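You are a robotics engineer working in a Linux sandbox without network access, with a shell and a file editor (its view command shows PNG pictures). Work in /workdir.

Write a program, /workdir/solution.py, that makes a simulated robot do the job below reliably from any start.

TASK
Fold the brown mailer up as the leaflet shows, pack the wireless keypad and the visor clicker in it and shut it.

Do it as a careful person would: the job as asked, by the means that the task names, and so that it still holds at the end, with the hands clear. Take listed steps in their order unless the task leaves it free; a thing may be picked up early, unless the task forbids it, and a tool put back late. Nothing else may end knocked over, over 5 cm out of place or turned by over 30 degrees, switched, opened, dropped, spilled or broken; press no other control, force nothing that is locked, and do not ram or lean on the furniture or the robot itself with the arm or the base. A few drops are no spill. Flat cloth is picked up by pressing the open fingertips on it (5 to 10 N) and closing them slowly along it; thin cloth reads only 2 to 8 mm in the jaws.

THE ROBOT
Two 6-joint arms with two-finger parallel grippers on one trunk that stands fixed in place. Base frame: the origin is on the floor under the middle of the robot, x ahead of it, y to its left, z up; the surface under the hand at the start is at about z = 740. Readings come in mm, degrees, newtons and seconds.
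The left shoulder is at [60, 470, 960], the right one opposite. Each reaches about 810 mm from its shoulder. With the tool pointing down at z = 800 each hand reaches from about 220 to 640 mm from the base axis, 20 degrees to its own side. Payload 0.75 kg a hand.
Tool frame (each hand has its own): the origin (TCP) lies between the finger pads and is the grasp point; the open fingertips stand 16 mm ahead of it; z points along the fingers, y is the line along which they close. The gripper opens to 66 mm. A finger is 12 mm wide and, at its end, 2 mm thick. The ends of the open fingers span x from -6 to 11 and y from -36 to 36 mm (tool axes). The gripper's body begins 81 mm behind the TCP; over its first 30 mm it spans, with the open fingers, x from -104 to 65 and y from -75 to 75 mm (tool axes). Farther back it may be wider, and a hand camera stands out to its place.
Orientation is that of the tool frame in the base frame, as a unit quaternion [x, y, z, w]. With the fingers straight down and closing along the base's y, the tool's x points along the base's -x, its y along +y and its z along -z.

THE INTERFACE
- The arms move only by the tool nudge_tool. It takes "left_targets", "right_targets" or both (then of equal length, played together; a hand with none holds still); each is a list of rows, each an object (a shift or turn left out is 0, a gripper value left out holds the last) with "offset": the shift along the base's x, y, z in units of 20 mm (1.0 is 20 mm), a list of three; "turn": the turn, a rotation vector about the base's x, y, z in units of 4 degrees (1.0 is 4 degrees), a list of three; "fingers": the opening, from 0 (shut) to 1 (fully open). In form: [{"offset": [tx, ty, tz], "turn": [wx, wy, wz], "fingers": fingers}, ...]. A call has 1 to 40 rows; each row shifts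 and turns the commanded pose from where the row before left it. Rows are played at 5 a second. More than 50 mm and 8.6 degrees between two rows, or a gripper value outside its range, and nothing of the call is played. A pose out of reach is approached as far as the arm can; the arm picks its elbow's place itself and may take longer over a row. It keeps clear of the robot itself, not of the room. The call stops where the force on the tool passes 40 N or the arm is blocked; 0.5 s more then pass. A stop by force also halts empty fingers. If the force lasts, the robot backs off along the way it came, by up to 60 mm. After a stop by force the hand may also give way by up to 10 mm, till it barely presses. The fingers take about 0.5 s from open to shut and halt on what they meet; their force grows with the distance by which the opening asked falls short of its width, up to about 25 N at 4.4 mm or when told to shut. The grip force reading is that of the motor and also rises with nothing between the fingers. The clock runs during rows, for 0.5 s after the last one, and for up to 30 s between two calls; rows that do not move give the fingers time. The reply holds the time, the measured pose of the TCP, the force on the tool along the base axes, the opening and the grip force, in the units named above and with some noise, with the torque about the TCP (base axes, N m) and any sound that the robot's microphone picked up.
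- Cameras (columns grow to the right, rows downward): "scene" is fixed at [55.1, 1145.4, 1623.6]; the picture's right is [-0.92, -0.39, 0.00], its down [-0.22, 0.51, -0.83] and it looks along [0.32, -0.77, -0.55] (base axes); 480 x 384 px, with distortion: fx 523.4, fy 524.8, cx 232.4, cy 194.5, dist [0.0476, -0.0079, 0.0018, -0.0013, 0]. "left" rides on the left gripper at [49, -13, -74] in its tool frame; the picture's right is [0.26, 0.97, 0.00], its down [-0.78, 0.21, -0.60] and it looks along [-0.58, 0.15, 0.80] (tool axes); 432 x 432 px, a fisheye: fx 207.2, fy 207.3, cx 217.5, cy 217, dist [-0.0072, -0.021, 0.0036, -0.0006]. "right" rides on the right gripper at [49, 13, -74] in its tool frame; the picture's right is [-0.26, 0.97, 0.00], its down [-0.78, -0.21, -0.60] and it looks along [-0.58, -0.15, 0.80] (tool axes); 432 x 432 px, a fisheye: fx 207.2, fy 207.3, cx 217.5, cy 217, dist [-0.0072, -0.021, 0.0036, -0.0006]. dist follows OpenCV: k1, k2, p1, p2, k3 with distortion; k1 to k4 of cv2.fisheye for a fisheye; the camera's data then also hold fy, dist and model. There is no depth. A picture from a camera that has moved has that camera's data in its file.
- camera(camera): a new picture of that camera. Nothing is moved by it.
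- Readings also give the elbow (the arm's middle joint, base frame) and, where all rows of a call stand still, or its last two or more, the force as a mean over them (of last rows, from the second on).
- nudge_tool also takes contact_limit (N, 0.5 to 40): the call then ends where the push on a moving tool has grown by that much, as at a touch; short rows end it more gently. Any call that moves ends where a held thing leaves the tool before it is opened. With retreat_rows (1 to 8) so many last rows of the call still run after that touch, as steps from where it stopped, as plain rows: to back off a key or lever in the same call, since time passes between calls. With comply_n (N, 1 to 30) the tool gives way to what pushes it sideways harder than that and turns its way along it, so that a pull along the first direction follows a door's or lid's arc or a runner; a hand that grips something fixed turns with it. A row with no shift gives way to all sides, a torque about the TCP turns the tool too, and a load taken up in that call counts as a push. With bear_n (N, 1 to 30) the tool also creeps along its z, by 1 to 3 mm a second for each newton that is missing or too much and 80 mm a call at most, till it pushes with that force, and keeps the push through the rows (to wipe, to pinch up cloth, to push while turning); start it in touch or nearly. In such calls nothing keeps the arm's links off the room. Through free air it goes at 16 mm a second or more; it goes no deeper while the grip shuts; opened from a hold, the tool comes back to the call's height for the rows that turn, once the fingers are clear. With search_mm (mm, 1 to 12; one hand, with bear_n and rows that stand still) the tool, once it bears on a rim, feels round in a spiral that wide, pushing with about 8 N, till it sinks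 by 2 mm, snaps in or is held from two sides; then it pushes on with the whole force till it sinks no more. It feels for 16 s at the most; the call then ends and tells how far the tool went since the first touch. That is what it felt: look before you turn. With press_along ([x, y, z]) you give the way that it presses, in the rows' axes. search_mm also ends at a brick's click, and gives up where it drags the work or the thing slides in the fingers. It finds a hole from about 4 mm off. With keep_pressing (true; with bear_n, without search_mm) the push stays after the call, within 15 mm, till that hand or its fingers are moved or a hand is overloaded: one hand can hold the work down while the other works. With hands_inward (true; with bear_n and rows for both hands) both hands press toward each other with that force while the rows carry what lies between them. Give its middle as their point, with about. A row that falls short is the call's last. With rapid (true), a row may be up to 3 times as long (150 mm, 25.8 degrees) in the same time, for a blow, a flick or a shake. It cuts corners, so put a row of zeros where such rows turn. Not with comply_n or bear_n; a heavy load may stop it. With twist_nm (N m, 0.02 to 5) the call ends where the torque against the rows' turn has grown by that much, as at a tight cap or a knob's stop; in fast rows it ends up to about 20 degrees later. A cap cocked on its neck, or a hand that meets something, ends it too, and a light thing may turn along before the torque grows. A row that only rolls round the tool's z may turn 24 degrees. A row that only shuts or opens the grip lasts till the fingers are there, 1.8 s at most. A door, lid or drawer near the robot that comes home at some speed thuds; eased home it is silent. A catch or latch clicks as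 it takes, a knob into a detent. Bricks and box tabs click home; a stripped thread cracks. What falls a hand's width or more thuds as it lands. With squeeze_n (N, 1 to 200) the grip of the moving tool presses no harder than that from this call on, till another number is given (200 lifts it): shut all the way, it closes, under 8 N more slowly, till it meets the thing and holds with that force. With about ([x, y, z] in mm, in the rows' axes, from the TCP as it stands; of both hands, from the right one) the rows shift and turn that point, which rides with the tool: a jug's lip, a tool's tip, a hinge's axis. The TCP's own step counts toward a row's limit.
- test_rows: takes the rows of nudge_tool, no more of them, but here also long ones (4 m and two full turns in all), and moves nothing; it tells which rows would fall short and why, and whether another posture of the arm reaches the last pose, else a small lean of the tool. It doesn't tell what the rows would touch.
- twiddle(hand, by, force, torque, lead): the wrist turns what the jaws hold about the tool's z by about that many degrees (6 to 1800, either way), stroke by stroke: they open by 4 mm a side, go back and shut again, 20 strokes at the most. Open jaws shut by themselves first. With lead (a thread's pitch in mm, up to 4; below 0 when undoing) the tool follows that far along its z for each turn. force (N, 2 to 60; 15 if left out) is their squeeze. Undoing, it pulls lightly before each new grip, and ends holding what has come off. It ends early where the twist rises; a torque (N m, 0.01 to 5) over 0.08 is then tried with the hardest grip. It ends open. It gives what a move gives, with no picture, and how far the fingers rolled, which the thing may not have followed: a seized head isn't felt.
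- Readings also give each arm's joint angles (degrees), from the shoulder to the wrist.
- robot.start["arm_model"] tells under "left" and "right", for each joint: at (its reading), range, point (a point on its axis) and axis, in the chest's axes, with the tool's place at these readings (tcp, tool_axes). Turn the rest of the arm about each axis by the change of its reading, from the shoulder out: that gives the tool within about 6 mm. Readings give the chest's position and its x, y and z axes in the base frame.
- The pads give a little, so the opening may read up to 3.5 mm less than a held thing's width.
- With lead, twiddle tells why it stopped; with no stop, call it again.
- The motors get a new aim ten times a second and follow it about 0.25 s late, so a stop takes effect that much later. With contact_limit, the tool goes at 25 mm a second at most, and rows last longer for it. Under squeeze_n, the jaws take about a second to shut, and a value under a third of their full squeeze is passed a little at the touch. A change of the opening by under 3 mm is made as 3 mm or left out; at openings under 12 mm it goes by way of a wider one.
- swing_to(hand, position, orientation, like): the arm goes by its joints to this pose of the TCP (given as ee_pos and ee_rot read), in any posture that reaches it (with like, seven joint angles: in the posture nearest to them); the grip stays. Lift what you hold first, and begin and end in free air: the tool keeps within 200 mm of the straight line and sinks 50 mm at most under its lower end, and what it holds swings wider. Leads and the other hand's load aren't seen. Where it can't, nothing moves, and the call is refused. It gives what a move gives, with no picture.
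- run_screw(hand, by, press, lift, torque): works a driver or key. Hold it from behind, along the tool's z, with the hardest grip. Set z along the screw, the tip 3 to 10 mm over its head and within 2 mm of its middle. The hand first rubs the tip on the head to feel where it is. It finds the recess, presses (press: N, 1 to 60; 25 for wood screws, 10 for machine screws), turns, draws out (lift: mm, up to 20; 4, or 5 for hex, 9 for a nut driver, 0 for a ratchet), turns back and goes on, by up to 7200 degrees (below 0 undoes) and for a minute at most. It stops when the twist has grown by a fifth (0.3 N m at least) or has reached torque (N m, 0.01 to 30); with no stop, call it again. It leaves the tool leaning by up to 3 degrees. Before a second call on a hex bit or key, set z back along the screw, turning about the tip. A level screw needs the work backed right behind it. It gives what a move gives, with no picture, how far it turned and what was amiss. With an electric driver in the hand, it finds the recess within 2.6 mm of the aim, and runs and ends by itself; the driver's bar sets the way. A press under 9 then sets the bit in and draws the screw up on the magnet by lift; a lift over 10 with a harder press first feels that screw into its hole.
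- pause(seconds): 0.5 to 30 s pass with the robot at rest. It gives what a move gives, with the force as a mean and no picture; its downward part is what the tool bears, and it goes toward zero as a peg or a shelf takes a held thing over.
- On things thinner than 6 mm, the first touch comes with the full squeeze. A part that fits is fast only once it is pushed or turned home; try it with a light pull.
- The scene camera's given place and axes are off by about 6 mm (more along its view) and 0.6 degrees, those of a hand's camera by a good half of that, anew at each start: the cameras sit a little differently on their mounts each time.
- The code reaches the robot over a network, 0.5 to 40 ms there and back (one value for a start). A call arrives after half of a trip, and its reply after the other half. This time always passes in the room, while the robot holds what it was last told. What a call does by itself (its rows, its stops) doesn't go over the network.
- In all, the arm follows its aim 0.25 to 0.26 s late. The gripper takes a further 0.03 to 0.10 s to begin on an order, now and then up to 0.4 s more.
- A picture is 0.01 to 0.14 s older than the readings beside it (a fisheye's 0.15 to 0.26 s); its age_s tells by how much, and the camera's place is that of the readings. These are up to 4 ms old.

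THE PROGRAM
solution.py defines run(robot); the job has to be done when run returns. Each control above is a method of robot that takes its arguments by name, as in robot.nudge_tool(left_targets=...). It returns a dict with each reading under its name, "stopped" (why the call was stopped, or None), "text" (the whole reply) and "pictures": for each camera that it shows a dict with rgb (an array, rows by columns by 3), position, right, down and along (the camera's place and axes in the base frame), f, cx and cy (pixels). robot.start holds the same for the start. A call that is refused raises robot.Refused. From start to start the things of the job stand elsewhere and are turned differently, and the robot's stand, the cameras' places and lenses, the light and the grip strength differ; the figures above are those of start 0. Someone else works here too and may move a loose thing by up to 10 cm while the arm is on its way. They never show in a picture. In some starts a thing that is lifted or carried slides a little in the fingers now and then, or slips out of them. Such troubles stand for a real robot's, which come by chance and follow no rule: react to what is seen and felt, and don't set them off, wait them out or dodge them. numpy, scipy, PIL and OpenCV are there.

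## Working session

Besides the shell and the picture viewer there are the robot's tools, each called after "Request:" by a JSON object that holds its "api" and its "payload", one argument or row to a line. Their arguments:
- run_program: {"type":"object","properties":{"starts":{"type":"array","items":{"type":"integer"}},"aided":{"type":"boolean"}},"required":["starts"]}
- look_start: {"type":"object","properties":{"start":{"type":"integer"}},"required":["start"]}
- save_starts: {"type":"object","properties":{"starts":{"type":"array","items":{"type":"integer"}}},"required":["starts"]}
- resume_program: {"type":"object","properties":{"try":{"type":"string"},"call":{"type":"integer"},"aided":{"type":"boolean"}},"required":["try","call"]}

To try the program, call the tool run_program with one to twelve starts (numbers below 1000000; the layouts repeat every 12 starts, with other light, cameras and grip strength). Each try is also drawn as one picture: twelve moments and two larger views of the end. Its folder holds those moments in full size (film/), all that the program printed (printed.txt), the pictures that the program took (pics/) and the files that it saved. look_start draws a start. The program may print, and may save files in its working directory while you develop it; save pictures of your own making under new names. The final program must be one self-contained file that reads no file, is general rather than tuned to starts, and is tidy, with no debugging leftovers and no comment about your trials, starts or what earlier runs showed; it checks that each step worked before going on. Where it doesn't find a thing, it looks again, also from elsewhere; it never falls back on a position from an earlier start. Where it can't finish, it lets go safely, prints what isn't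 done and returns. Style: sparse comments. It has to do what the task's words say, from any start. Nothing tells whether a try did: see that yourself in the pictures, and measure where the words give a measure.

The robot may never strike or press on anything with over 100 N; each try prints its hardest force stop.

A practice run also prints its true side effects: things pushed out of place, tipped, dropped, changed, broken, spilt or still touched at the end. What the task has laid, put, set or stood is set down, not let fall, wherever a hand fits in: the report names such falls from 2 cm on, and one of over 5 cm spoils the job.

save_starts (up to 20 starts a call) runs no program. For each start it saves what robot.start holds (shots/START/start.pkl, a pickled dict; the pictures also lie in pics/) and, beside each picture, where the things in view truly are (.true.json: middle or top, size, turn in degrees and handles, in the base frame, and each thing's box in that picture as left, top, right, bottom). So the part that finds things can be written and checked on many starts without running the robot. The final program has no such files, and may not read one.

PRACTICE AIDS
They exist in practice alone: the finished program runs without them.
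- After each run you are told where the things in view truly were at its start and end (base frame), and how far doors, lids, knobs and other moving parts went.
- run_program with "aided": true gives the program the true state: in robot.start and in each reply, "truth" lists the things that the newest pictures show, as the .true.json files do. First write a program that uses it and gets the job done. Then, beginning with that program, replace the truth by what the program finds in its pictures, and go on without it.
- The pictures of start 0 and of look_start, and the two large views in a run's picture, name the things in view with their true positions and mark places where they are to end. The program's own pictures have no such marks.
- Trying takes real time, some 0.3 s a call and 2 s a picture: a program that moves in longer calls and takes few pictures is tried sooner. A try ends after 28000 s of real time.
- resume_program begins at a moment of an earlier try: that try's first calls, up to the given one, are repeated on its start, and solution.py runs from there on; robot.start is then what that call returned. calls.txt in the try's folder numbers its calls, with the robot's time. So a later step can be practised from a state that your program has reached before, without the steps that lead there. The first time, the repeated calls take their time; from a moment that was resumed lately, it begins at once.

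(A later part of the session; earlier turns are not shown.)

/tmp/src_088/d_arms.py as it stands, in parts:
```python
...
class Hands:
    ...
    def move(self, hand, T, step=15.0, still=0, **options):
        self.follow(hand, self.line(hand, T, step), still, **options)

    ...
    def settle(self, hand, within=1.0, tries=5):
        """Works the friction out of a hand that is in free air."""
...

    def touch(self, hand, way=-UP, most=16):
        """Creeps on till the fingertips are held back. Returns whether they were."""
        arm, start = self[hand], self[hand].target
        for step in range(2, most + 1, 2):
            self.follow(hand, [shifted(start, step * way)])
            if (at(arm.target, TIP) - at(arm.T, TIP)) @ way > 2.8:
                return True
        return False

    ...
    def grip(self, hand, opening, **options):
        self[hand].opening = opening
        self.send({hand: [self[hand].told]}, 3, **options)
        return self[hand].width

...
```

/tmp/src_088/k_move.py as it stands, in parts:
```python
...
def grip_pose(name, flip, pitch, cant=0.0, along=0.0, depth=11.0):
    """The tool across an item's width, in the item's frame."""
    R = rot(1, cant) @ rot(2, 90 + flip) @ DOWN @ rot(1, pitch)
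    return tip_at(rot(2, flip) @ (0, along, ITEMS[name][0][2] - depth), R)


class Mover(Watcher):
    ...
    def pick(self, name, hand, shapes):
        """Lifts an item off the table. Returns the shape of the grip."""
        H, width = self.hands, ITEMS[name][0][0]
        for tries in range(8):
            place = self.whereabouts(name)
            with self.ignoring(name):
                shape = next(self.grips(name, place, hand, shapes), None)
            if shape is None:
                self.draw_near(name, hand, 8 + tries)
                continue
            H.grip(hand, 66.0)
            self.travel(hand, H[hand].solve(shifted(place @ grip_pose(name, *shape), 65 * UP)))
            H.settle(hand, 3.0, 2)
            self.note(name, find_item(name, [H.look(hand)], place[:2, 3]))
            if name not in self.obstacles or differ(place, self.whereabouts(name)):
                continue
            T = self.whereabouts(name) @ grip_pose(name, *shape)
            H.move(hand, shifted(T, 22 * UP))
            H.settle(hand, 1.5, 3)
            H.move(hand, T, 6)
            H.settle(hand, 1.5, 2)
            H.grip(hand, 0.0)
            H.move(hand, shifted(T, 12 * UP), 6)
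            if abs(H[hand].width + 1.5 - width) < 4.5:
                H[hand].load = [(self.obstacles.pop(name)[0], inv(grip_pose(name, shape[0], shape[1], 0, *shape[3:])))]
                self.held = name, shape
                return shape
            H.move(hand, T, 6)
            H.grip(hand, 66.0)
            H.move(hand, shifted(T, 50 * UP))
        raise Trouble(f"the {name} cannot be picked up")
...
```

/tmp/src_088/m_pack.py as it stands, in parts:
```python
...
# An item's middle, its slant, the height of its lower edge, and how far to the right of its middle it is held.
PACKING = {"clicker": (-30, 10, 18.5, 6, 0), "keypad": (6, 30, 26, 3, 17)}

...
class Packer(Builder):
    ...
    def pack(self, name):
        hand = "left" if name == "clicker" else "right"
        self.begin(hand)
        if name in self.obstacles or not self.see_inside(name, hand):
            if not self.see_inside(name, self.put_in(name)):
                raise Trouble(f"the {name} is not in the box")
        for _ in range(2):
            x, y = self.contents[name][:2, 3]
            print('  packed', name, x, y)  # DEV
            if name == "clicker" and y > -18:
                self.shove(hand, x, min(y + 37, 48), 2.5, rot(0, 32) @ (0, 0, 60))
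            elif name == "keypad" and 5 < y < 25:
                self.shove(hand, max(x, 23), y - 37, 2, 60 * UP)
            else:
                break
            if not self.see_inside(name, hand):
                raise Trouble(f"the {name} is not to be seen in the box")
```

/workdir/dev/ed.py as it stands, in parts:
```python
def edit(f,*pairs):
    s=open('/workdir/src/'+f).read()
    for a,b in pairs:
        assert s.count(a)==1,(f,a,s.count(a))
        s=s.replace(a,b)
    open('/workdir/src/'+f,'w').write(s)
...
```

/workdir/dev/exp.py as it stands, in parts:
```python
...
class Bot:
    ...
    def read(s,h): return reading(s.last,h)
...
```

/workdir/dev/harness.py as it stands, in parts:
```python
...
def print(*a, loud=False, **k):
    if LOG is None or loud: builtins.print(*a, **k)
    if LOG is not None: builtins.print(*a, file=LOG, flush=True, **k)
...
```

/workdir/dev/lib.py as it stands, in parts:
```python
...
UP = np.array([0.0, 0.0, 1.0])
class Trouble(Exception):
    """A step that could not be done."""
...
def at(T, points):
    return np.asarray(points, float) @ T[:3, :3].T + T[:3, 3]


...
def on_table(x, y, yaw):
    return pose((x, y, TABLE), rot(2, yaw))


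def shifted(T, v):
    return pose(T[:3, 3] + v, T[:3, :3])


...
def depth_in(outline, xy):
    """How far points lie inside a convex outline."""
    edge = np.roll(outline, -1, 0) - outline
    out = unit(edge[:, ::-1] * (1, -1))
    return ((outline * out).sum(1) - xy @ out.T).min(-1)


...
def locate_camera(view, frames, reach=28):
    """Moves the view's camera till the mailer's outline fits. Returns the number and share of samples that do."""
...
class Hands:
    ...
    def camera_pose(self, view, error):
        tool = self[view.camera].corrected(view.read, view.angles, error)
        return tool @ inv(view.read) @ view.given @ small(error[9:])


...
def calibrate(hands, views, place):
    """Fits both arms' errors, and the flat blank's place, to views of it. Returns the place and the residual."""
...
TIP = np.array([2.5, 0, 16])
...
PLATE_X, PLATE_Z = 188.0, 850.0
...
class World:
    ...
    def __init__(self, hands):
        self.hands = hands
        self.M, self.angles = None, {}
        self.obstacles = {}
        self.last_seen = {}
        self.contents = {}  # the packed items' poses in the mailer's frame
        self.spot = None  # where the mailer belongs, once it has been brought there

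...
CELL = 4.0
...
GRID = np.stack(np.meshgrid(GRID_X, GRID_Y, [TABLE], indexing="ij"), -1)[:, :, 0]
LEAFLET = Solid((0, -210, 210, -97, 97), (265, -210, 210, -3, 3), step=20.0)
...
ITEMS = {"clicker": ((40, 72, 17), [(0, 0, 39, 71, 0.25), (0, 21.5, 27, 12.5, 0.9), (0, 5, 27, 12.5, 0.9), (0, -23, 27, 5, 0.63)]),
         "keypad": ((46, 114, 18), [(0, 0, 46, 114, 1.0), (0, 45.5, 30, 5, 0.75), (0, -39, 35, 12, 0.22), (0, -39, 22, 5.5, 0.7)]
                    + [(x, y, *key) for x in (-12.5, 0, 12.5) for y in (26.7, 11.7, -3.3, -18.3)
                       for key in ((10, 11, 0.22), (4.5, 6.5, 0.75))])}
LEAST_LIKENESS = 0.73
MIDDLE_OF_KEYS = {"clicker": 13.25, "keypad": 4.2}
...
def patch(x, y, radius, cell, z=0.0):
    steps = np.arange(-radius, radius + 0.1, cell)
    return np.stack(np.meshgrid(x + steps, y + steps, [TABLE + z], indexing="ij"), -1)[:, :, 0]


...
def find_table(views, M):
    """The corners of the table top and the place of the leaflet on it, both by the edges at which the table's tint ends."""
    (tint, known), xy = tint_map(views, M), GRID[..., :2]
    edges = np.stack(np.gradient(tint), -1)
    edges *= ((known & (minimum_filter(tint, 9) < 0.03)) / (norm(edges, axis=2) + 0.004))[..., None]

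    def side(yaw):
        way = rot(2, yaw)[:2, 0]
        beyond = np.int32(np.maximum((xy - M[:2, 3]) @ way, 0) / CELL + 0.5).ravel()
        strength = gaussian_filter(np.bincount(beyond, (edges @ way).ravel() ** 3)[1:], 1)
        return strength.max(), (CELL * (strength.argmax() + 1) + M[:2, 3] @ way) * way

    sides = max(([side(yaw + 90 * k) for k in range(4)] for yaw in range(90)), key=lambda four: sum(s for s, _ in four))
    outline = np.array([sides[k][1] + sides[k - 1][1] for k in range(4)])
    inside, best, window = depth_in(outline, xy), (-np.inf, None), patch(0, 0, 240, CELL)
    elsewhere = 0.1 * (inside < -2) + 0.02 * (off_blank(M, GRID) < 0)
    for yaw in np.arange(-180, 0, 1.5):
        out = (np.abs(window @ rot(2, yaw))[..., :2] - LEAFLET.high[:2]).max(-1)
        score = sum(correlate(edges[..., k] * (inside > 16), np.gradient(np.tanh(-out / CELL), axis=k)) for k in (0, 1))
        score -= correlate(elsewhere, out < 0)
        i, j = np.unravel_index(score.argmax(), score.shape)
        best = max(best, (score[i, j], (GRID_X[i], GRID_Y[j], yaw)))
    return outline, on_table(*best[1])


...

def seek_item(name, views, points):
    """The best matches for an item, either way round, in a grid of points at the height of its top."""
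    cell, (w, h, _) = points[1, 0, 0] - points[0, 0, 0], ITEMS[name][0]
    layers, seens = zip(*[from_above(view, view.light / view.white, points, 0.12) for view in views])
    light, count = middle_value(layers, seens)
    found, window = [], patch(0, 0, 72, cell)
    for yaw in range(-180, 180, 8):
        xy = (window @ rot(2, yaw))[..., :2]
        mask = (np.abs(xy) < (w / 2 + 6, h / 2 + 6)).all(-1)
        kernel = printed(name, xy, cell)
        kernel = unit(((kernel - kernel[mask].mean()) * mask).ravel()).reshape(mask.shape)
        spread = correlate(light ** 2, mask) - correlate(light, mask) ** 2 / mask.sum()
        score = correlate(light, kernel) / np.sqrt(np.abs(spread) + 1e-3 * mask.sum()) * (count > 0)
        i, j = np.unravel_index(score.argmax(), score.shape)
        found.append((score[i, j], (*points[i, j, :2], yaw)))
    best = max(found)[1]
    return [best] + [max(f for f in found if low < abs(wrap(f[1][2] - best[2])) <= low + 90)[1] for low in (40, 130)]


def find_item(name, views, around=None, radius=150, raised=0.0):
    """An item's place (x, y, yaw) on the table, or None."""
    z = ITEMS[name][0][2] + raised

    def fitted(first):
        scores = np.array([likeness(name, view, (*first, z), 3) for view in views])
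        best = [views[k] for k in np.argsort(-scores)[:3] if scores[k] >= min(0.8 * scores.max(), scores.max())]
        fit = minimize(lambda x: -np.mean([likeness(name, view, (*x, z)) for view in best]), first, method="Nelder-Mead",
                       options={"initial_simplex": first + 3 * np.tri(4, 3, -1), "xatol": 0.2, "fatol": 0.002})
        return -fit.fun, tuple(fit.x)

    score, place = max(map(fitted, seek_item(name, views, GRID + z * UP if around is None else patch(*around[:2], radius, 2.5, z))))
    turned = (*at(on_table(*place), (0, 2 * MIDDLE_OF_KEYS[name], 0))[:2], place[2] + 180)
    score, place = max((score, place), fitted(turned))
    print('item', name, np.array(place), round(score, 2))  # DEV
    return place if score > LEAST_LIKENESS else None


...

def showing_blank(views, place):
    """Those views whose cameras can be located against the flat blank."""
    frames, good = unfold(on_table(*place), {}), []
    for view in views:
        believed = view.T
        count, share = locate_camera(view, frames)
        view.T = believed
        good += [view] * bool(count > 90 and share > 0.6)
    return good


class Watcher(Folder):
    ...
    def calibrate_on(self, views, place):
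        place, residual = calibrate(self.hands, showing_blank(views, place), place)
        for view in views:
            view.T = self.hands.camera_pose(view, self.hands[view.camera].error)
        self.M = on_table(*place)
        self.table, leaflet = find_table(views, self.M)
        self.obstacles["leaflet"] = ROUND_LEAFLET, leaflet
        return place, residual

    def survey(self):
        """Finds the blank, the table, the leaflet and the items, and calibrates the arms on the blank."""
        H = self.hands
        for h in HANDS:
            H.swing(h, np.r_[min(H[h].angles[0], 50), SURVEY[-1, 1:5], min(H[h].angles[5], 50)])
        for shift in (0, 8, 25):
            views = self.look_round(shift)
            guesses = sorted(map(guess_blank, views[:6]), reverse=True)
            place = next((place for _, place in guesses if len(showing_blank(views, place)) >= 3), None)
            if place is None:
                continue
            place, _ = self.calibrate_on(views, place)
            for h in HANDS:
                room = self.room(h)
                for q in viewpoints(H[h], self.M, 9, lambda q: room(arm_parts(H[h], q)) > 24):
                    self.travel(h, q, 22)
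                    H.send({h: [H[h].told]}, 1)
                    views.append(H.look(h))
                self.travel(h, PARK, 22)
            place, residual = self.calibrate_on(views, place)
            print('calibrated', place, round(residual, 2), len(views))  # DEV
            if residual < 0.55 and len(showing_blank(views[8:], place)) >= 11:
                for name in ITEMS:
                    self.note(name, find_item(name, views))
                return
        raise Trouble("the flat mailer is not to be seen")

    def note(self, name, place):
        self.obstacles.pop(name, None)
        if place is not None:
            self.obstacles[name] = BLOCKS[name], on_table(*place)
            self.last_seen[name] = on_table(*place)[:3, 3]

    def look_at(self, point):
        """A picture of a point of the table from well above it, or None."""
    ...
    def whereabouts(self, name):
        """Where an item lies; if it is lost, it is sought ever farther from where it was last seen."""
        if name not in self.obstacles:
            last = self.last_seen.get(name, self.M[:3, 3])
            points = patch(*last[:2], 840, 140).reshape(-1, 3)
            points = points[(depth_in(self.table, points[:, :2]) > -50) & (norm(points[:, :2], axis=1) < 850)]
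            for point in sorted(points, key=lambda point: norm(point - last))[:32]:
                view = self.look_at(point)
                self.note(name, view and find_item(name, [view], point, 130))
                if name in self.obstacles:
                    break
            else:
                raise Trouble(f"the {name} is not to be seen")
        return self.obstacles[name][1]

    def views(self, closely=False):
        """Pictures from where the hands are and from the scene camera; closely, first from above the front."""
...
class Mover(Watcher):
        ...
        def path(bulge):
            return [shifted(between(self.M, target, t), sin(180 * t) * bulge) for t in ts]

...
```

```bash
cd /workdir; python3 - <<'E'
exec(open('dev/ed.py').read())
edit('i_find.py',("(minimum_filter(tint, 9) < 0.03)) / (norm(edges, axis=2) + 0.004)","(minimum_filter(tint, 9) < 0.035)) / (norm(edges, axis=2) + 0.003)"),
("        return strength.max(), (CELL","        strength *= 1 + CELL * np.arange(len(strength)) / 300  # the edges of what lies on the table are nearer\n        return strength.max(), (CELL"),
("LEAST_LIKENESS = 0.73",'LEAST_LIKENESS = {"clicker": 0.73, "keypad": 0.6}'),
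("score > LEAST_LIKENESS else","score > LEAST_LIKENESS[name] else"),
("def seek_item(name, views, points):","def seek_item(name, views, points, where):"),
("1e-3 * mask.sum()) * (count > 0)","1e-3 * mask.sum()) * ((count > 0) & where)"),
("around=None, radius=150, raised=0.0):","around=None, radius=150, raised=0.0, where=True):"),
("    score, place = max(map(fitted, seek_item(name, views, GRID + z * UP if around is None else patch(*around[:2], radius, 2.5, z))))\n",
 "    points = GRID + z * UP if around is None else patch(*around[:2], radius, 2.5, z)\n    score, place = max(map(fitted, seek_item(name, views, points, where)))\n"))
edit('j_look.py',("def showing_blank(views, place):","def showing_blank(views, place, reach=28):"),
("count, share = locate_camera(view, frames)\n","count, share = locate_camera(view, frames, reach)\n"),
("""        place, residual = calibrate(self.hands, showing_blank(views, place), place)
        for view in views:
            view.T = self.hands.camera_pose(view, self.hands[view.camera].error)
""","""        \"\"\"Returns the blank's place, and whether the views are enough to trust the calibration.\"\"\"
        for reach in (28, 6):
            good = showing_blank(views, place, reach)
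            place, residual = calibrate(self.hands, good, place)
            for view in views:
                view.T = self.hands.camera_pose(view, self.hands[view.camera].error)
        print('calibrated', place, round(residual, 2), len(good), len(views))  # DEV
"""),
("        return place, residual\n","        return place, residual < 0.55 and sum(view in good for view in views[8:]) >= 10\n"),
("""            place, residual = self.calibrate_on(views, place)
            print('calibrated', place, round(residual, 2), len(views))  # DEV
            if residual < 0.55 and len(showing_blank(views[8:], place)) >= 11:
                for name in ITEMS:
                    self.note(name, find_item(name, views))
""","""            if self.calibrate_on(views, place)[1]:
                beside = (np.abs(at(inv(self.obstacles["leaflet"][1]), GRID)) > LEAFLET.high + 10).any(-1)
                for name in ITEMS:
                    self.note(name, find_item(name, views, where=beside & (depth_in(self.table, GRID[..., :2]) > 0)))
"""),
("""        if name not in self.obstacles:
            last = self.last_seen.get(name, self.M[:3, 3])
            points = patch(*last[:2], 840, 140).reshape(-1, 3)
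            points = points[(depth_in(self.table, points[:, :2]) > -50) & (norm(points[:, :2], axis=1) < 850)]
            for point in sorted(points, key=lambda point: norm(point - last))[:32]:
                view = self.look_at(point)
                self.note(name, view and find_item(name, [view], point, 130))
                if name in self.obstacles:
                    break
            else:
                raise Trouble(f"the {name} is not to be seen")
        return self.obstacles[name][1]
""","""        if name not in self.obstacles and not self.unsearched.get(name):
            last = self.last_seen.get(name, self.M[:3, 3])
            points = patch(*last[:2], 840, 140).reshape(-1, 3)
            points = points[(depth_in(self.table, points[:, :2]) > -50) & (norm(points[:, :2], axis=1) < 900) & (points[:, 0] > 140)]
            self.unsearched[name] = sorted(np.maximum(points, (PLATE_X + 70, -np.inf, 0)), key=lambda point: -norm(point - last))
        while name not in self.obstacles:
            if not self.unsearched[name]:
                raise Trouble(f"the {name} is not to be seen")
            point = self.unsearched[name].pop()
            view = self.look_at(point)
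            self.note(name, view and find_item(name, [view], point, 130))
        return self.obstacles[name][1]
"""),
("            self.last_seen[name] = on_table(*place)[:3, 3]\n","            self.last_seen[name], self.unsearched[name] = on_table(*place)[:3, 3], []\n"))
edit('g_world.py',("        self.last_seen = {}\n","        self.last_seen, self.unsearched = {}, {}  # where a lost item was, and where it is still to be sought\n"))
E
python3 dev/mk.py dev/x.py; grep -n "last_seen" dev/*.py | grep -v lib.py | head; grep -n "LEAFLET.high\|class Solid" -A0 src/*.py; sed -n '/^class Solid/,/^def /p' src/f_shape.py
cat > dev/t48.py <<'E'
from sv import *
for d in sorted(sum([glob.glob('/workdir/runs/'+a) for a in sys.argv[1:]],[])):
    V,M,C=survey(d);tb,lf=find_table(V,M)
    beside = (np.abs(at(inv(lf), GRID)) > LEAFLET.high + 10).any(-1)
    print(os.path.basename(d),flush=True)
    for name in ITEMS: find_item(name,V,where=beside&(depth_in(tb,GRID[...,:2])>0))
E
timeout 400 python3 dev/t48.py 088_start143 082_start143 088_start233 088_start223 088_start132
```

```text
src/f_shape.py:5:class Solid:
--
src/i_find.py:98:        out = (np.abs(window @ rot(2, yaw))[..., :2] - LEAFLET.high[:2]).max(-1)
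--
src/j_look.py:82:                beside = (np.abs(at(inv(self.obstacles["leaflet"][1]), GRID)) > LEAFLET.high + 10).any(-1)
class Solid:
    """A convex body, from slices (z, x from, x to, y from, y to)."""

    def __init__(self, *slices, step=15.0):
        rings = np.array([[(a, c, z), (b, c, z), (b, d, z), (a, d, z)] for z, a, b, c, d in slices], float)
        self.slices, corners = slices, rings.reshape(-1, 3)
        self.low, self.high = corners.min(0), corners.max(0)
        self.planes = np.unique(ConvexHull(corners).equations.round(3), axis=0)
        edges = [*zip(corners, np.roll(rings, 1, 1).reshape(-1, 3)), *zip(corners[:-4], corners[4:])]
        self.points = np.unique(np.vstack([np.linspace(a, b, int(norm(b - a) / step) + 2) for a, b in edges]), axis=0)

    def gap(self, T, points):
        """The least distance to the points, up to FAR."""
        P = (points - T[:3, 3]) @ T[:3, :3]
        P = P[((P > self.low - FAR) & (P < self.high + FAR)).all(1)]
        return (P @ self.planes[:, :3].T + self.planes[:, 3]).max(1, initial=-np.inf).min(initial=FAR)


FAR = 30.0
FINGER = Solid((16, -3, 8, 0, 2), (0, -6.5, 11.5, 0, 8.5), (-25, -15.5, 21, 0, 18), (-52, -26, 31.5, 1, 26),
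               (-73, -17, 25, 3, 25), step=8.0)
BODY = [Solid((-72, -14, 25, -76, 76), (-101, -14, 25, -76, 76)),
        Solid((-72, 25, 62, -24, 24), (-83, 25, 67, -24, 24), (-93, 25, 60, -24, 24)),
        Solid((-80, -37, 20, -20, 20), (-135, -37, 20, -22, 22), (-230, -30, 30, -32, 32)),
        Solid((-98, -112, -106, -23, 23), (-120, -123, -37, -23, 23), (-143, -78, -37, -23, 23))]
FOREARM = Solid((0, -32, 32, -35, 35), (330, -32, 32, -35, 35), step=25.0)
TIP = np.array([2.5, 0, 16])


def hand_parts(T, opening):
082_start143
item clicker [348.4 332.6  40.2] 0.95
item keypad [ 448.9 -162.5   42.8] 0.83
088_start132
item clicker [ 427.8  338.8 -137.1] 0.94
item keypad [ 547.4 -342.5   73.4] 0.83
088_start143
item clicker [350.8 332.1  39.5] 0.95
item keypad [ 450.7 -163.5   42.7] 0.83
088_start223
item clicker [430.2 253.4 108.3] 0.91
item keypad [ 526.9 -282.9 -144.8] 0.79
088_start233
item clicker [ 452.1  427.1 -150.5] 0.93
item keypad [ 357.3 -338.5   -0.6] 0.43
```

```bash
cd /workdir; grep -n "item\|MARK [01] " runs/088_start233/log.txt | head -20; cat runs/08[028]_start*/log.txt | grep "^item keypad" | awk '{print $NF}' | sort | uniq -c | tr '\n' ' '; echo; cat runs/08[028]_start*/log.txt | grep "^item clicker" | awk '{print $NF}' | sort | uniq -c | tr '\n' ' '
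```

```text
3:item clicker [452.5 427.2 208.8] 0.96
4:item keypad [ 216.9 -503.2  -89.1] 0.44
5:MARK 0 call 71 t 127 cpu 19
8:item clicker [ 452.9  427.3 -151.9] 0.97
9:item keypad [380.8 111.  162.6] 0.41
10:item keypad [236.5 172.1 -90.5] 0.4
11:item keypad [ 393.  -162.3   77.3] 0.32
12:item keypad [374.2 266.  -14.8] 0.38
13:item keypad [ 565.4  -30.4 -109. ] 0.37
14:item keypad [149.2  55.5  87.8] 0.38
15:item keypad [ 311.8  137.6 -196.4] 0.36
16:item keypad [ 474.8 -155.7 -104.6] 0.35
17:item keypad [500.  301.2  89.1] 0.39
18:item keypad [ 291.8 -114.2 -103.1] 0.37
19:item keypad [438.5 425.1  27.1] 0.35
20:item keypad [ 750.1  148.1 -181.4] 0.34
21:item keypad [ 161.5 -139.2  -90.2] 0.28
22:item keypad [160.9 241.5  88.1] 0.31
23:item keypad [ 468.9 -179.3 -104.6] 0.89
24:item keypad [ 468.9 -180.1 -104.8] 0.83
      1 0.0       1 0.17       1 0.19       1 0.2       2 0.21       3 0.22       1 0.23       4 0.24       6 0.25       3 0.26      10 0.27      10 0.28      12 0.29       9 0.3       9 0.31      12 0.32      11 0.33      20 0.34      25 0.35      21 0.36      16 0.37      14 0.38      16 0.39       9 0.4      13 0.41      12 0.42       7 0.43      11 0.44       8 0.45       2 0.47       4 0.48       1 0.49       1 0.51       2 0.52       3 0.53       4 0.55       1 0.57       3 0.6       1 0.62       4 0.65       1 0.66       1 0.68       3 0.69       8 0.7       8 0.71       4 0.72       1 0.75       3 0.78       4 0.79       3 0.8       2 0.81       9 0.82      15 0.83       9 0.84      13 0.85      10 0.86       9 0.87       9 0.88       6 0.89      18 0.9      11 0.91       3 0.92      12 0.93      14 0.94      12 0.95      24 0.96      37 0.97      15 0.98 
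      1 0.21       2 0.28       1 0.3       1 0.32       2 0.33       3 0.35       3 0.36       2 0.37       6 0.38      10 0.39       5 0.4       5 0.41      10 0.42      13 0.43      14 0.44      21 0.45      21 0.46      16 0.47      12 0.48       8 0.49       5 0.5       2 0.51       3 0.52       4 0.53       4 0.54       6 0.55       5 0.56       1 0.57       3 0.58       4 0.59       3 0.6       1 0.61       1 0.63       1 0.64       9 0.65       2 0.66       1 0.75       3 0.77       2 0.78       3 0.79       5 0.8       1 0.81       3 0.82       1 0.83       2 0.84       3 0.85       2 0.86       1 0.87       2 0.88       7 0.89      13 0.9      11 0.91      19 0.92      16 0.93      14 0.94      35 0.95      43 0.96      89 0.97      36 0.98 
```

```bash
cd /workdir; for d in runs/08[028]_start*; do awk -v d=$(basename $d) '/^MARK/{m=$2} /^item keypad/{if ($NF>=0.5 && $NF<=0.75) print d, "after step", m, $0}' $d/log.txt; done
```

```text
080_start120 after step 9 item keypad [ 617.2 -354.8   -0.1] 0.55
080_start123 after step 0 item keypad [ 362.  -358.2 -100.9] 0.55
080_start123 after step 0 item keypad [ 361.8 -358.2 -100.9] 0.55
080_start123 after step 0 item keypad [ 361.9 -358.7 -101.4] 0.55
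080_start124 after step 0 item keypad [ 556.6 -250.9    0.3] 0.62
080_start124 after step 0 item keypad [ 556.7 -251.3    0.1] 0.6
080_start124 after step 0 item keypad [ 556.5 -251.1    0.3] 0.57
082_start135 after step 0 item keypad [ 362.6 -358.7 -100.8] 0.52
082_start135 after step 0 item keypad [ 362.5 -358.5 -100.7] 0.53
082_start135 after step 0 item keypad [ 362.5 -358.1 -100.1] 0.52
082_start135 after step 0 item keypad [ 362.6 -358.8 -101.3] 0.53
082_start135 after step 0 item keypad [ 362.6 -359.  -101.5] 0.53
082_start136 after step 0 item keypad [ 554.6 -250.9    0.2] 0.75
082_start137 after step 0 item keypad [ 557.1 -236.1   -0.4] 0.51
082_start143 after step 0 item keypad [ 557.5 -238.5   -0.8] 0.69
082_start143 after step 0 item keypad [ 556.8 -238.3   -0.2] 0.6
082_start143 after step 0 item keypad [ 557.  -238.3   -0.8] 0.6
088_start247 after step 9 item keypad [359.8 -10.3  -0.8] 0.68
088_start247 after step 9 item keypad [358.6 -12.   -0.7] 0.71
088_start247 after step 9 item keypad [358.7 -12.3  -0.8] 0.7
088_start247 after step 9 item keypad [358.5 -12.1  -0.8] 0.72
088_start247 after step 9 item keypad [358.7 -12.3  -0.8] 0.72
088_start247 after step 9 item keypad [358.9 -12.3  -0.9] 0.7
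088_start247 after step 9 item keypad [358.6 -12.   -0.9] 0.71
088_start247 after step 9 item keypad [359.9  -8.4  -1. ] 0.7
088_start247 after step 9 item keypad [362.1  -9.6  -0.8] 0.65
088_start247 after step 9 item keypad [358.8 -12.1  -0.8] 0.72
088_start247 after step 9 item keypad [358.8 -12.1  -0.8] 0.7
088_start247 after step 9 item keypad [358.6 -11.9  -0.7] 0.71
088_start247 after step 9 item keypad [359.8  -8.5  -0.9] 0.7
088_start247 after step 9 item keypad [362.2  -9.4  -0.6] 0.65
088_start247 after step 9 item keypad [358.7 -12.2  -0.6] 0.72
088_start247 after step 9 item keypad [358.9 -12.1  -0.8] 0.69
088_start247 after step 9 item keypad [358.6 -12.1  -0.8] 0.71
088_start247 after step 9 item keypad [359.9  -9.   -1. ] 0.71
088_start247 after step 9 item keypad [361.8  -9.   -0.9] 0.65
088_start247 after step 9 item keypad [358.9 -12.3  -0.8] 0.71
088_start247 after step 9 item keypad [358.8 -12.2  -0.8] 0.69
088_start247 after step 9 item keypad [358.7 -12.2  -0.9] 0.71
088_start247 after step 9 item keypad [360.   -8.4  -0.6] 0.7
088_start247 after step 9 item keypad [362.4  -9.4  -1. ] 0.65
088_start247 after step 9 item keypad [358.5 -12.2  -0.8] 0.71
088_start247 after step 9 item keypad [358.9 -12.1  -0.8] 0.7
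088_start247 after step 9 item keypad [358.9 -12.   -0.8] 0.7
088_start247 after step 9 item keypad [361.9  -9.7  -0.6] 0.66
```

```bash
cd /workdir; for d in runs/079_start* runs/08[028]_start*; do echo $(basename $d) $(grep "packed" $d/log.txt | grep -v "are packed" | awk '{printf "%s %.0f %.0f | ", substr($2,1,1), $3, $4}'); done
```

```text
079_start108 c -29 10 | c -30 -29 | k 7 28 |
079_start109 c -26 9 | c -29 -25 | k 4 26 |
079_start110 c -29 12 | c -31 -26 | k 7 25 |
079_start111 c -32 10 | c -33 -22 | k 4 28 |
079_start112 c -29 13 | c -27 -24 | k 10 26 |
079_start113 c -31 9 | c -31 -27 | k 7 25 | k 7 29 |
079_start114 c -32 11 | c -31 -23 | k 5 27 |
079_start115 c -28 9 | c -29 -29 | k 8 26 |
079_start116 c -31 10 | c -30 -20 | k 1 30 |
079_start117 c -28 10 | c -28 -22 | k 5 27 |
079_start118
079_start119 c -29 9 | c -30 -23 | k 6 26 |
080_start120 c -32 10 | c -33 -22 | k 8 27 |
080_start121 c -32 10 | c -33 -28 | k 8 24 | k 8 28 |
080_start122 c -31 13 | c -30 -27 | k 7 27 |
080_start123
080_start124 c -31 8 | c -33 -29 | k 9 26 |
080_start125 c -27 10 | c -29 -25 | k 5 26 |
080_start126 c -32 10 | c -32 -24 | k 8 26 |
080_start127 c -29 10 | c -30 -29 | k 6 25 |
080_start128 c -29 11 | c -32 -28 | k 4 27 |
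080_start129 c -28 10 | c -28 -29 | k 6 28 |
080_start130 c -29 12 | c -29 -22 | k 7 26 |
080_start131 c -31 10 | c -32 -27 | k 5 28 |
082_start132
082_start133 c -32 11 | c -33 -25 | k 5 25 |
082_start134 c -31 12 | c -32 -23 | k 8 25 |
082_start135 c -29 13 | c -29 -21 | k 5 27 |
082_start136 c -31 9 | c -32 -31 | k 7 24 | k 7 28 |
082_start137 c -29 13 | c -29 -29 | k 5 27 |
082_start138 c -29 12 | c -29 -24 | k 7 25 | k 7 28 |
082_start139 c -32 10 | c -32 -23 | k 4 25 | k 4 28 |
082_start140 c -31 11 | c -32 -27 | k 3 28 |
082_start141 c -30 9 | c -32 -28 | k 4 28 |
082_start142 c -28 12 | c -28 -27 | k 8 29 |
082_start143 c -30 10 | c -33 -29 | k 10 26 |
088_start132 c -28 9 | c -32 -30 | k 10 26 |
088_start143
088_start210 c -34 12 | c -37 -31 | k 5 26 |
088_start218
088_start223
088_start225 c -29 11 | c -29 -29 | k 4 27 |
088_start226 c -30 10 | c -30 -25 | k 6 26 |
088_start233 c -30 10 | c -30 -27 | k 8 26 |
088_start247 c -30 8 | c -31 -25 |
088_start266 c -28 11 | c -26 -24 | k 6 26 |
088_start285 c -28 9 | c -27 -25 | k 4 26 |
088_start299 c -28 13 | c -30 -28 | k 6 25 |
```

```bash
cd /workdir; python3 - <<'E'
exec(open('dev/ed.py').read())
edit('m_pack.py',('"clicker": (-30, 10,','"clicker": (-24, 10,'),("min(y + 37, 48), 2.5,","min(y + 37, 48), 3,"))
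edit('k_move.py',("        H, width = self.hands, ITEMS[name][0][0]\n","        H, width, deeper = self.hands, ITEMS[name][0][0], 0\n"),
("""            T = self.whereabouts(name) @ grip_pose(name, *shape)
            H.move(hand, shifted(T, 22 * UP))
            H.settle(hand, 1.5, 3)
            H.move(hand, T, 6)
            H.settle(hand, 1.5, 2)
            H.grip(hand, 0.0)
""","""            T = shifted(self.whereabouts(name) @ grip_pose(name, *shape), -deeper * UP)
            H.move(hand, shifted(T, 22 * UP))
            H.settle(hand, 1.5, 3)
            H.move(hand, shifted(T, 3 * UP), 6)
            H.settle(hand, 1.5, 2)
            H.sink(hand, T)
            print('  grips at', at(H[hand].T, TIP) - at(T, TIP))  # DEV
            H.grip(hand, 0.0)
"""),
("""            H.move(hand, T, 6)
            H.grip(hand, 66.0)
            H.move(hand, shifted(T, 50 * UP))
        raise""","""            if H[hand].width > 10:
                H.move(hand, T, 6)
                H.grip(hand, 66.0)
            else:
                deeper = 3
            H.move(hand, shifted(T, 50 * UP))
        raise"""))
edit('d_arms.py',("""    def touch(self, hand""","""    def sink(self, hand, T):
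        \"\"\"Comes down to a pose, making up for what friction keeps the hand above it.\"\"\"
        low = T
        for _ in range(3):
            self.move(hand, low, 4, 1)
            high = (at(self[hand].T, TIP) - at(T, TIP))[2]
            if high < 1.5:
                break
            low = shifted(low, -min(high, 4) * UP)

    def touch(self, hand"""))
E
cat dev/harness.py | head -120; python3 dev/mk.py; timeout 300 python3 dev/dry.py 80 120,122 2>&1 | tail -30; python3 dev/mk.py dev/x.py
```

```text
# ---- dev harness
import os, pickle, threading, time, sys, builtins, traceback
np.set_printoptions(precision=1, suppress=True, linewidth=200)
ODDS = 30
LOG = None
def print(*a, loud=False, **k):
    if LOG is None or loud: builtins.print(*a, **k)
    if LOG is not None: builtins.print(*a, file=LOG, flush=True, **k)
class Spy:
    """wraps the robot: watchdog, call count, truth, picture log"""
    def __init__(s, robot):
        s.r = robot; s.start = robot.start; s.Refused = robot.Refused; s.n = 0; s.truth = {}; s.t = time.time(); s.log = []; s.last = robot.start; s.odd = 0
        s.note(robot.start)
        def dog():
            while True:
                time.sleep(5)
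                if time.time() - s.t > 400: builtins.print('WATCHDOG', flush=True); os._exit(3)
        threading.Thread(target=dog, daemon=True).start()
    def note(s, r):
        for t in r.get('truth', []) or []: s.truth[t['name'].replace('brown mailer ', '')] = dict(t, call=s.n)
    def __getattr__(s, name):
        def f(**kw):
            try: r = getattr(s.r, name)(**kw)
            except s.Refused as e: print(f'  [{s.n}] REFUSED', str(e)[:200]); raise
            s.n += 1; s.t = time.time(); s.note(r); assert s.n < 6000
            if name != 'camera' and name != 'test_rows':
                s.last = r
                with open('forces.txt', 'a') as g: g.write(f"{s.n} {r['time']:.0f} {name[:5]} {''.join(h[0] for h in HANDS if h + '_targets' in kw)} " + ' | '.join(f"{np.array(r[h + '_ee_pos'])} F {np.array(r[h + '_ft_force'])} {norm(r[h + '_ft_force']):.0f} w {r[h + '_grip_width']}" for h in HANDS) + ' ' + '>'.join(f.name for f in traceback.extract_stack()[-6:-1]) + '\n')
                odd = [l for l in r['text'].split('\n') if l.split(':')[0].replace(' ', '_') not in KNOWN and 'joints allow' not in l and 'stops so far' not in l]
                if odd: print(f'  [{s.n}] ODD', '; '.join(odd)[:170]); s.odd += bool(r['stopped']); assert s.odd < ODDS, 'too odd'
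            return r
        return f
    def M(s):
        m = s.truth['brown mailer']; return on_table(*m['centre'][:2], m['yaw'])
    def angles(s, since=-99):
        return {SHORT(k): t['now'] for k, t in s.truth.items() if 'now' in t and t['call'] > since}
    def brief(s):
        if 'brown mailer' not in s.truth: return ''
        m = s.truth['brown mailer']
        now = {'box': f"{m['centre'][0]:.0f},{m['centre'][1]:.0f},{m['yaw']:.0f}", **{ABBR(SHORT(k)): round(t['now']) for k, t in sorted(s.truth.items()) if 'now' in t}}
        old = s.__dict__.get('shown', {}); s.shown = now
        return (f"TILT {m['tilt']} " if m.get('tilt') else '') + ' '.join(f'{k}={v}' for k, v in now.items() if v != old.get(k, 0))
def SHORT(k): return k.replace(' wall top', ' top').replace(' wall', '').replace('lid wing', 'wing').replace(' flap', '')
def ABBR(k): return k.replace('left ', 'L').replace('right ', 'R').replace('front ear', 'fe').replace('back ear', 'be')
KNOWN = {'time', 'chest_position', 'chest_axes', 'head_pan,_tilt'} | {h + '_' + k for h in HANDS for k in ('ee_pos', 'ee_rot', 'ft_force', 'moment', 'grip_width', 'finger_force', 'joint_angles', 'elbow', 'mean_force')}
def state(W, h, tip=TIP):
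    a = W.hands[h]; Mi = inv(W.frame)
    return f"{h[0]} tip {at(Mi @ a.T, tip)} aim {at(Mi @ a.target, tip)} F {Mi[:3,:3] @ a.force} w {a.width}"
def caller(depth=2): return sys._getframe(depth).f_code.co_name
class Dev(Job):
    G = None; TRUE = False
    def keep(self, V, tag, **kw):
        R = self.hands.robot; aided = 'brown mailer' in R.truth
        if self.G is None and aided: self.G = self.M @ inv(R.M())
        rec = dict(tag=tag, n=R.n, views=[(v.camera, v.n, v.T) for v in V], M=self.M, angles=dict(self.angles), worker=self.worker, true=R.angles(V[0].n - 1), stale=R.angles(), trueM=self.G @ R.M() if aided else None,
                   arms={h: (self.hands[h].q, self.hands[h].width, self.hands[h].error) for h in HANDS}, items={k: R.truth[k] for k in ('wireless keypad', 'visor clicker') if k in R.truth}, G=self.G, **kw)
        with open('sees.pkl', 'ab') as f: pickle.dump(rec, f)
        return rec
    def views(self, *a):
        V = super().views(*a); self.seen = V
        return V
    def failed(self, e):
        print('   ^ at', self.hands.robot.n, [f.name for f in traceback.extract_tb(e.__traceback__)][1:])
        self.fails = getattr(self, 'fails', 0) + 1; assert self.fails < 14, 'too many failures'
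        self.snap('failed', ('left', 'right', 'scene'))
    def snap(self, tag, cams=None):
        H = self.hands; V = [H.look(c) for c in cams or (self.worker, 'scene')]
        for v in V:
            if v.camera == 'scene' and self.scene is not None: v.T = self.scene
        self.keep(V, tag, free=()); print(f'[{H.robot.n}] {tag}:', H.robot.brief(), '|', state(self, self.worker)); mark(self)
    def see(self, *free, **kw):
        R = self.hands.robot; before = self.M, dict(self.angles); err = None
        try: super().see(*free, **kw)
        except Trouble as e:
            if 'to be seen' not in str(e): raise
            err = e
        now = self.M, self.angles; self.M, self.angles = before
        rec = self.keep(self.seen, caller(), free=[self.named(n) for n in free], kw=kw, got=now, share=self.share, contents=dict(self.contents), obstacles={k: v[1] for k, v in self.obstacles.items()}); self.M, self.angles = now
        off = {k: a for k, a in rec['true'].items() if abs(self.angles.get(k, 0) - a) > (13 if k.split()[-1] in ('top', 'inner', 'ear') else 5)}
        D = np.eye(4) if rec['trueM'] is None else inv(rec['trueM']) @ self.M
        print(f'[{R.n}] {caller()}:', R.brief(), '| saw', ' '.join(f'{ABBR(self.named(n))}={self.angle(n):.0f}' for n in free), f'{self.share:.2f}',
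              'OFF ' + ' '.join(f'{ABBR(k)}={self.angles.get(k, 0):.0f}/{a:.0f}' for k, a in off.items()) if off else '', f'FIT {D[:2,3]} {heading(D[:,0]):.1f}' if norm(D[:2,3]) > 3.5 or abs(heading(D[:,0])) > 1.7 else '')
        if rec['trueM'] is not None:
            assert R.truth['brown mailer'].get('tilt', 0) < 40, 'box tipped'
            bad = {k: a for k, a in off.items() if abs(self.angles.get(k, 0) - a) > 22}
            if self.TRUE and (bad or err or norm(D[:2, 3]) > 9): print('  CORRECTED'); self.angles.update(rec['true']); self.M = rec['trueM']; err = None
        mark(self)
        if err: raise err
    def see_blank(self):
        super().see_blank(); R = self.hands.robot
        if 'brown mailer' in R.truth: self.G = self.M @ inv(R.M())
def mark(W, name=None):
    R = W.hands.robot; n = R.n + W.base; os.makedirs('m', exist_ok=True)
    d = {k: v for k, v in W.__dict__.items() if k not in ('hands', 'obstacles', 'seen', 'base')}
    pickle.dump(dict(arms={h: {k: v for k, v in W.hands[h].__dict__.items() if k != 'load'} for h in HANDS}, n=n, world=d, obstacles={k: v[1] for k, v in W.obstacles.items()}, truth=R.truth, clicks=W.hands.clicks, gains=W.hands.gains), open(f'm/{n}.pkl', 'wb'))
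    if name: print(f'MARK {name} call {n} t {R.last["time"]:.0f} cpu {time.process_time():.0f}')
_look = Hands.look
def look(self, camera):
    v = _look(self, camera); v.n = self.robot.n; return v
Hands.look = look
def begin(robot, path=None, quiet=True, cls=None):
    global LOG
    if quiet: LOG = open('log.txt', 'w')
    R = Spy(robot); H = Hands(R); W = (cls or Dev)(H); W.base = 0
    import re; W.start = int((re.findall(r'start(\d+)', os.getcwd()) or [-1])[-1]); print(os.getcwd())
    if path:
        C = pickle.load(open(path, 'rb')); W.base = C['n']; W.__dict__.update(C['world']); H.clicks = C['clicks']
        for h in HANDS: H[h].__dict__.update(C['arms'][h]); H[h].lag = np.clip(H[h].lag, LAG - 1.2, LAG + 1.2)
        W.obstacles = {k: (BLOCKS.get(k, ROUND_LEAFLET), T) for k, T in C['obstacles'].items()}
        from PIL import Image; import glob
        d = os.path.dirname(os.path.dirname(path))
        for c in ('left', 'right', 'scene'):
            fs = sorted((int(os.path.basename(f).split('_')[0]), f) for f in glob.glob(f'{d}/pics/*_{c}.png') if '/000_' not in f)
            if 'gains' in C: H.gains = C['gains']
            elif fs: H.gains[c] = white_balance(dict(rgb=np.array(Image.open(fs[0][1]).convert('RGB'))))
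        R.truth = {k: dict(t, call=-9) for k, t in C['truth'].items()}; R.n = W.base; W.base = 0
    return R, H, W
def play(W, first=0, last=99):
    R = W.hands.robot
    for k, step in enumerate(W.steps()):
  slid [array([-0.,  0., -0.]), array([-0., -0., -0.])]
-- 1 bring the mailer within reach ok=True t=70 calls=42 pics=21 cpu=8.5
  hook z 7.0 in -2.0 up -2.0 6.3
-- 2 raise the back wall ok=True t=138 calls=68 pics=27 cpu=0.9
  hook z 7.0 in -2.0 up -2.0 6.3
-- 3 raise the front wall ok=True t=226 calls=99 pics=35 cpu=1.3
-- 4 turn the left ears in ok=True t=291 calls=124 pics=41 cpu=0.8
-- 5 turn the right ears in ok=True t=364 calls=153 pics=47 cpu=0.9
  hook z 7.0 in -2.0 up -12.0 3.6
-- 6 roll the right side wall in ok=True t=535 calls=222 pics=61 cpu=2.0
  choose left (8, 0, 20) 1.9
  hook z 7.0 in -2.0 up -12.0 3.6
-- 7 roll the left side wall in ok=True t=757 calls=316 pics=77 cpu=3.4
-- 8 bring the box near ok=True t=785 calls=328 pics=79 cpu=0.3
draw clicker [-84.9  84.9   0. ] (30, 0, 0)
  grips at [-0.  0. -0.]
  packed clicker -23.999999999999996 8.0
  packed clicker -24.0 -25.0
-- 9 pack the clicker ok=True t=853 calls=365 pics=89 cpu=1.1
  grips at [-0. -0. -0.]
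  packed keypad 6.000000000000007 20.0
  packed keypad 6.000000000000007 27.0
-- 10 pack the keypad ok=True t=912 calls=395 pics=98 cpu=0.6
-- 11 fold the left wing ok=True t=968 calls=413 pics=103 cpu=1.1
  choose left ((6, -3), 25, 14, 193) 5.5
  tuck grip 0.0
-- 12 fold the tuck ok=True t=1030 calls=437 pics=107 cpu=1.2
-- 13 fold the right wing ok=True t=1064 calls=449 pics=110 cpu=0.5
  choose left (-35, 63, -24, -45) 3.9
-- 14 shut the lid ok=True t=1162 calls=505 pics=117 cpu=7.7
```

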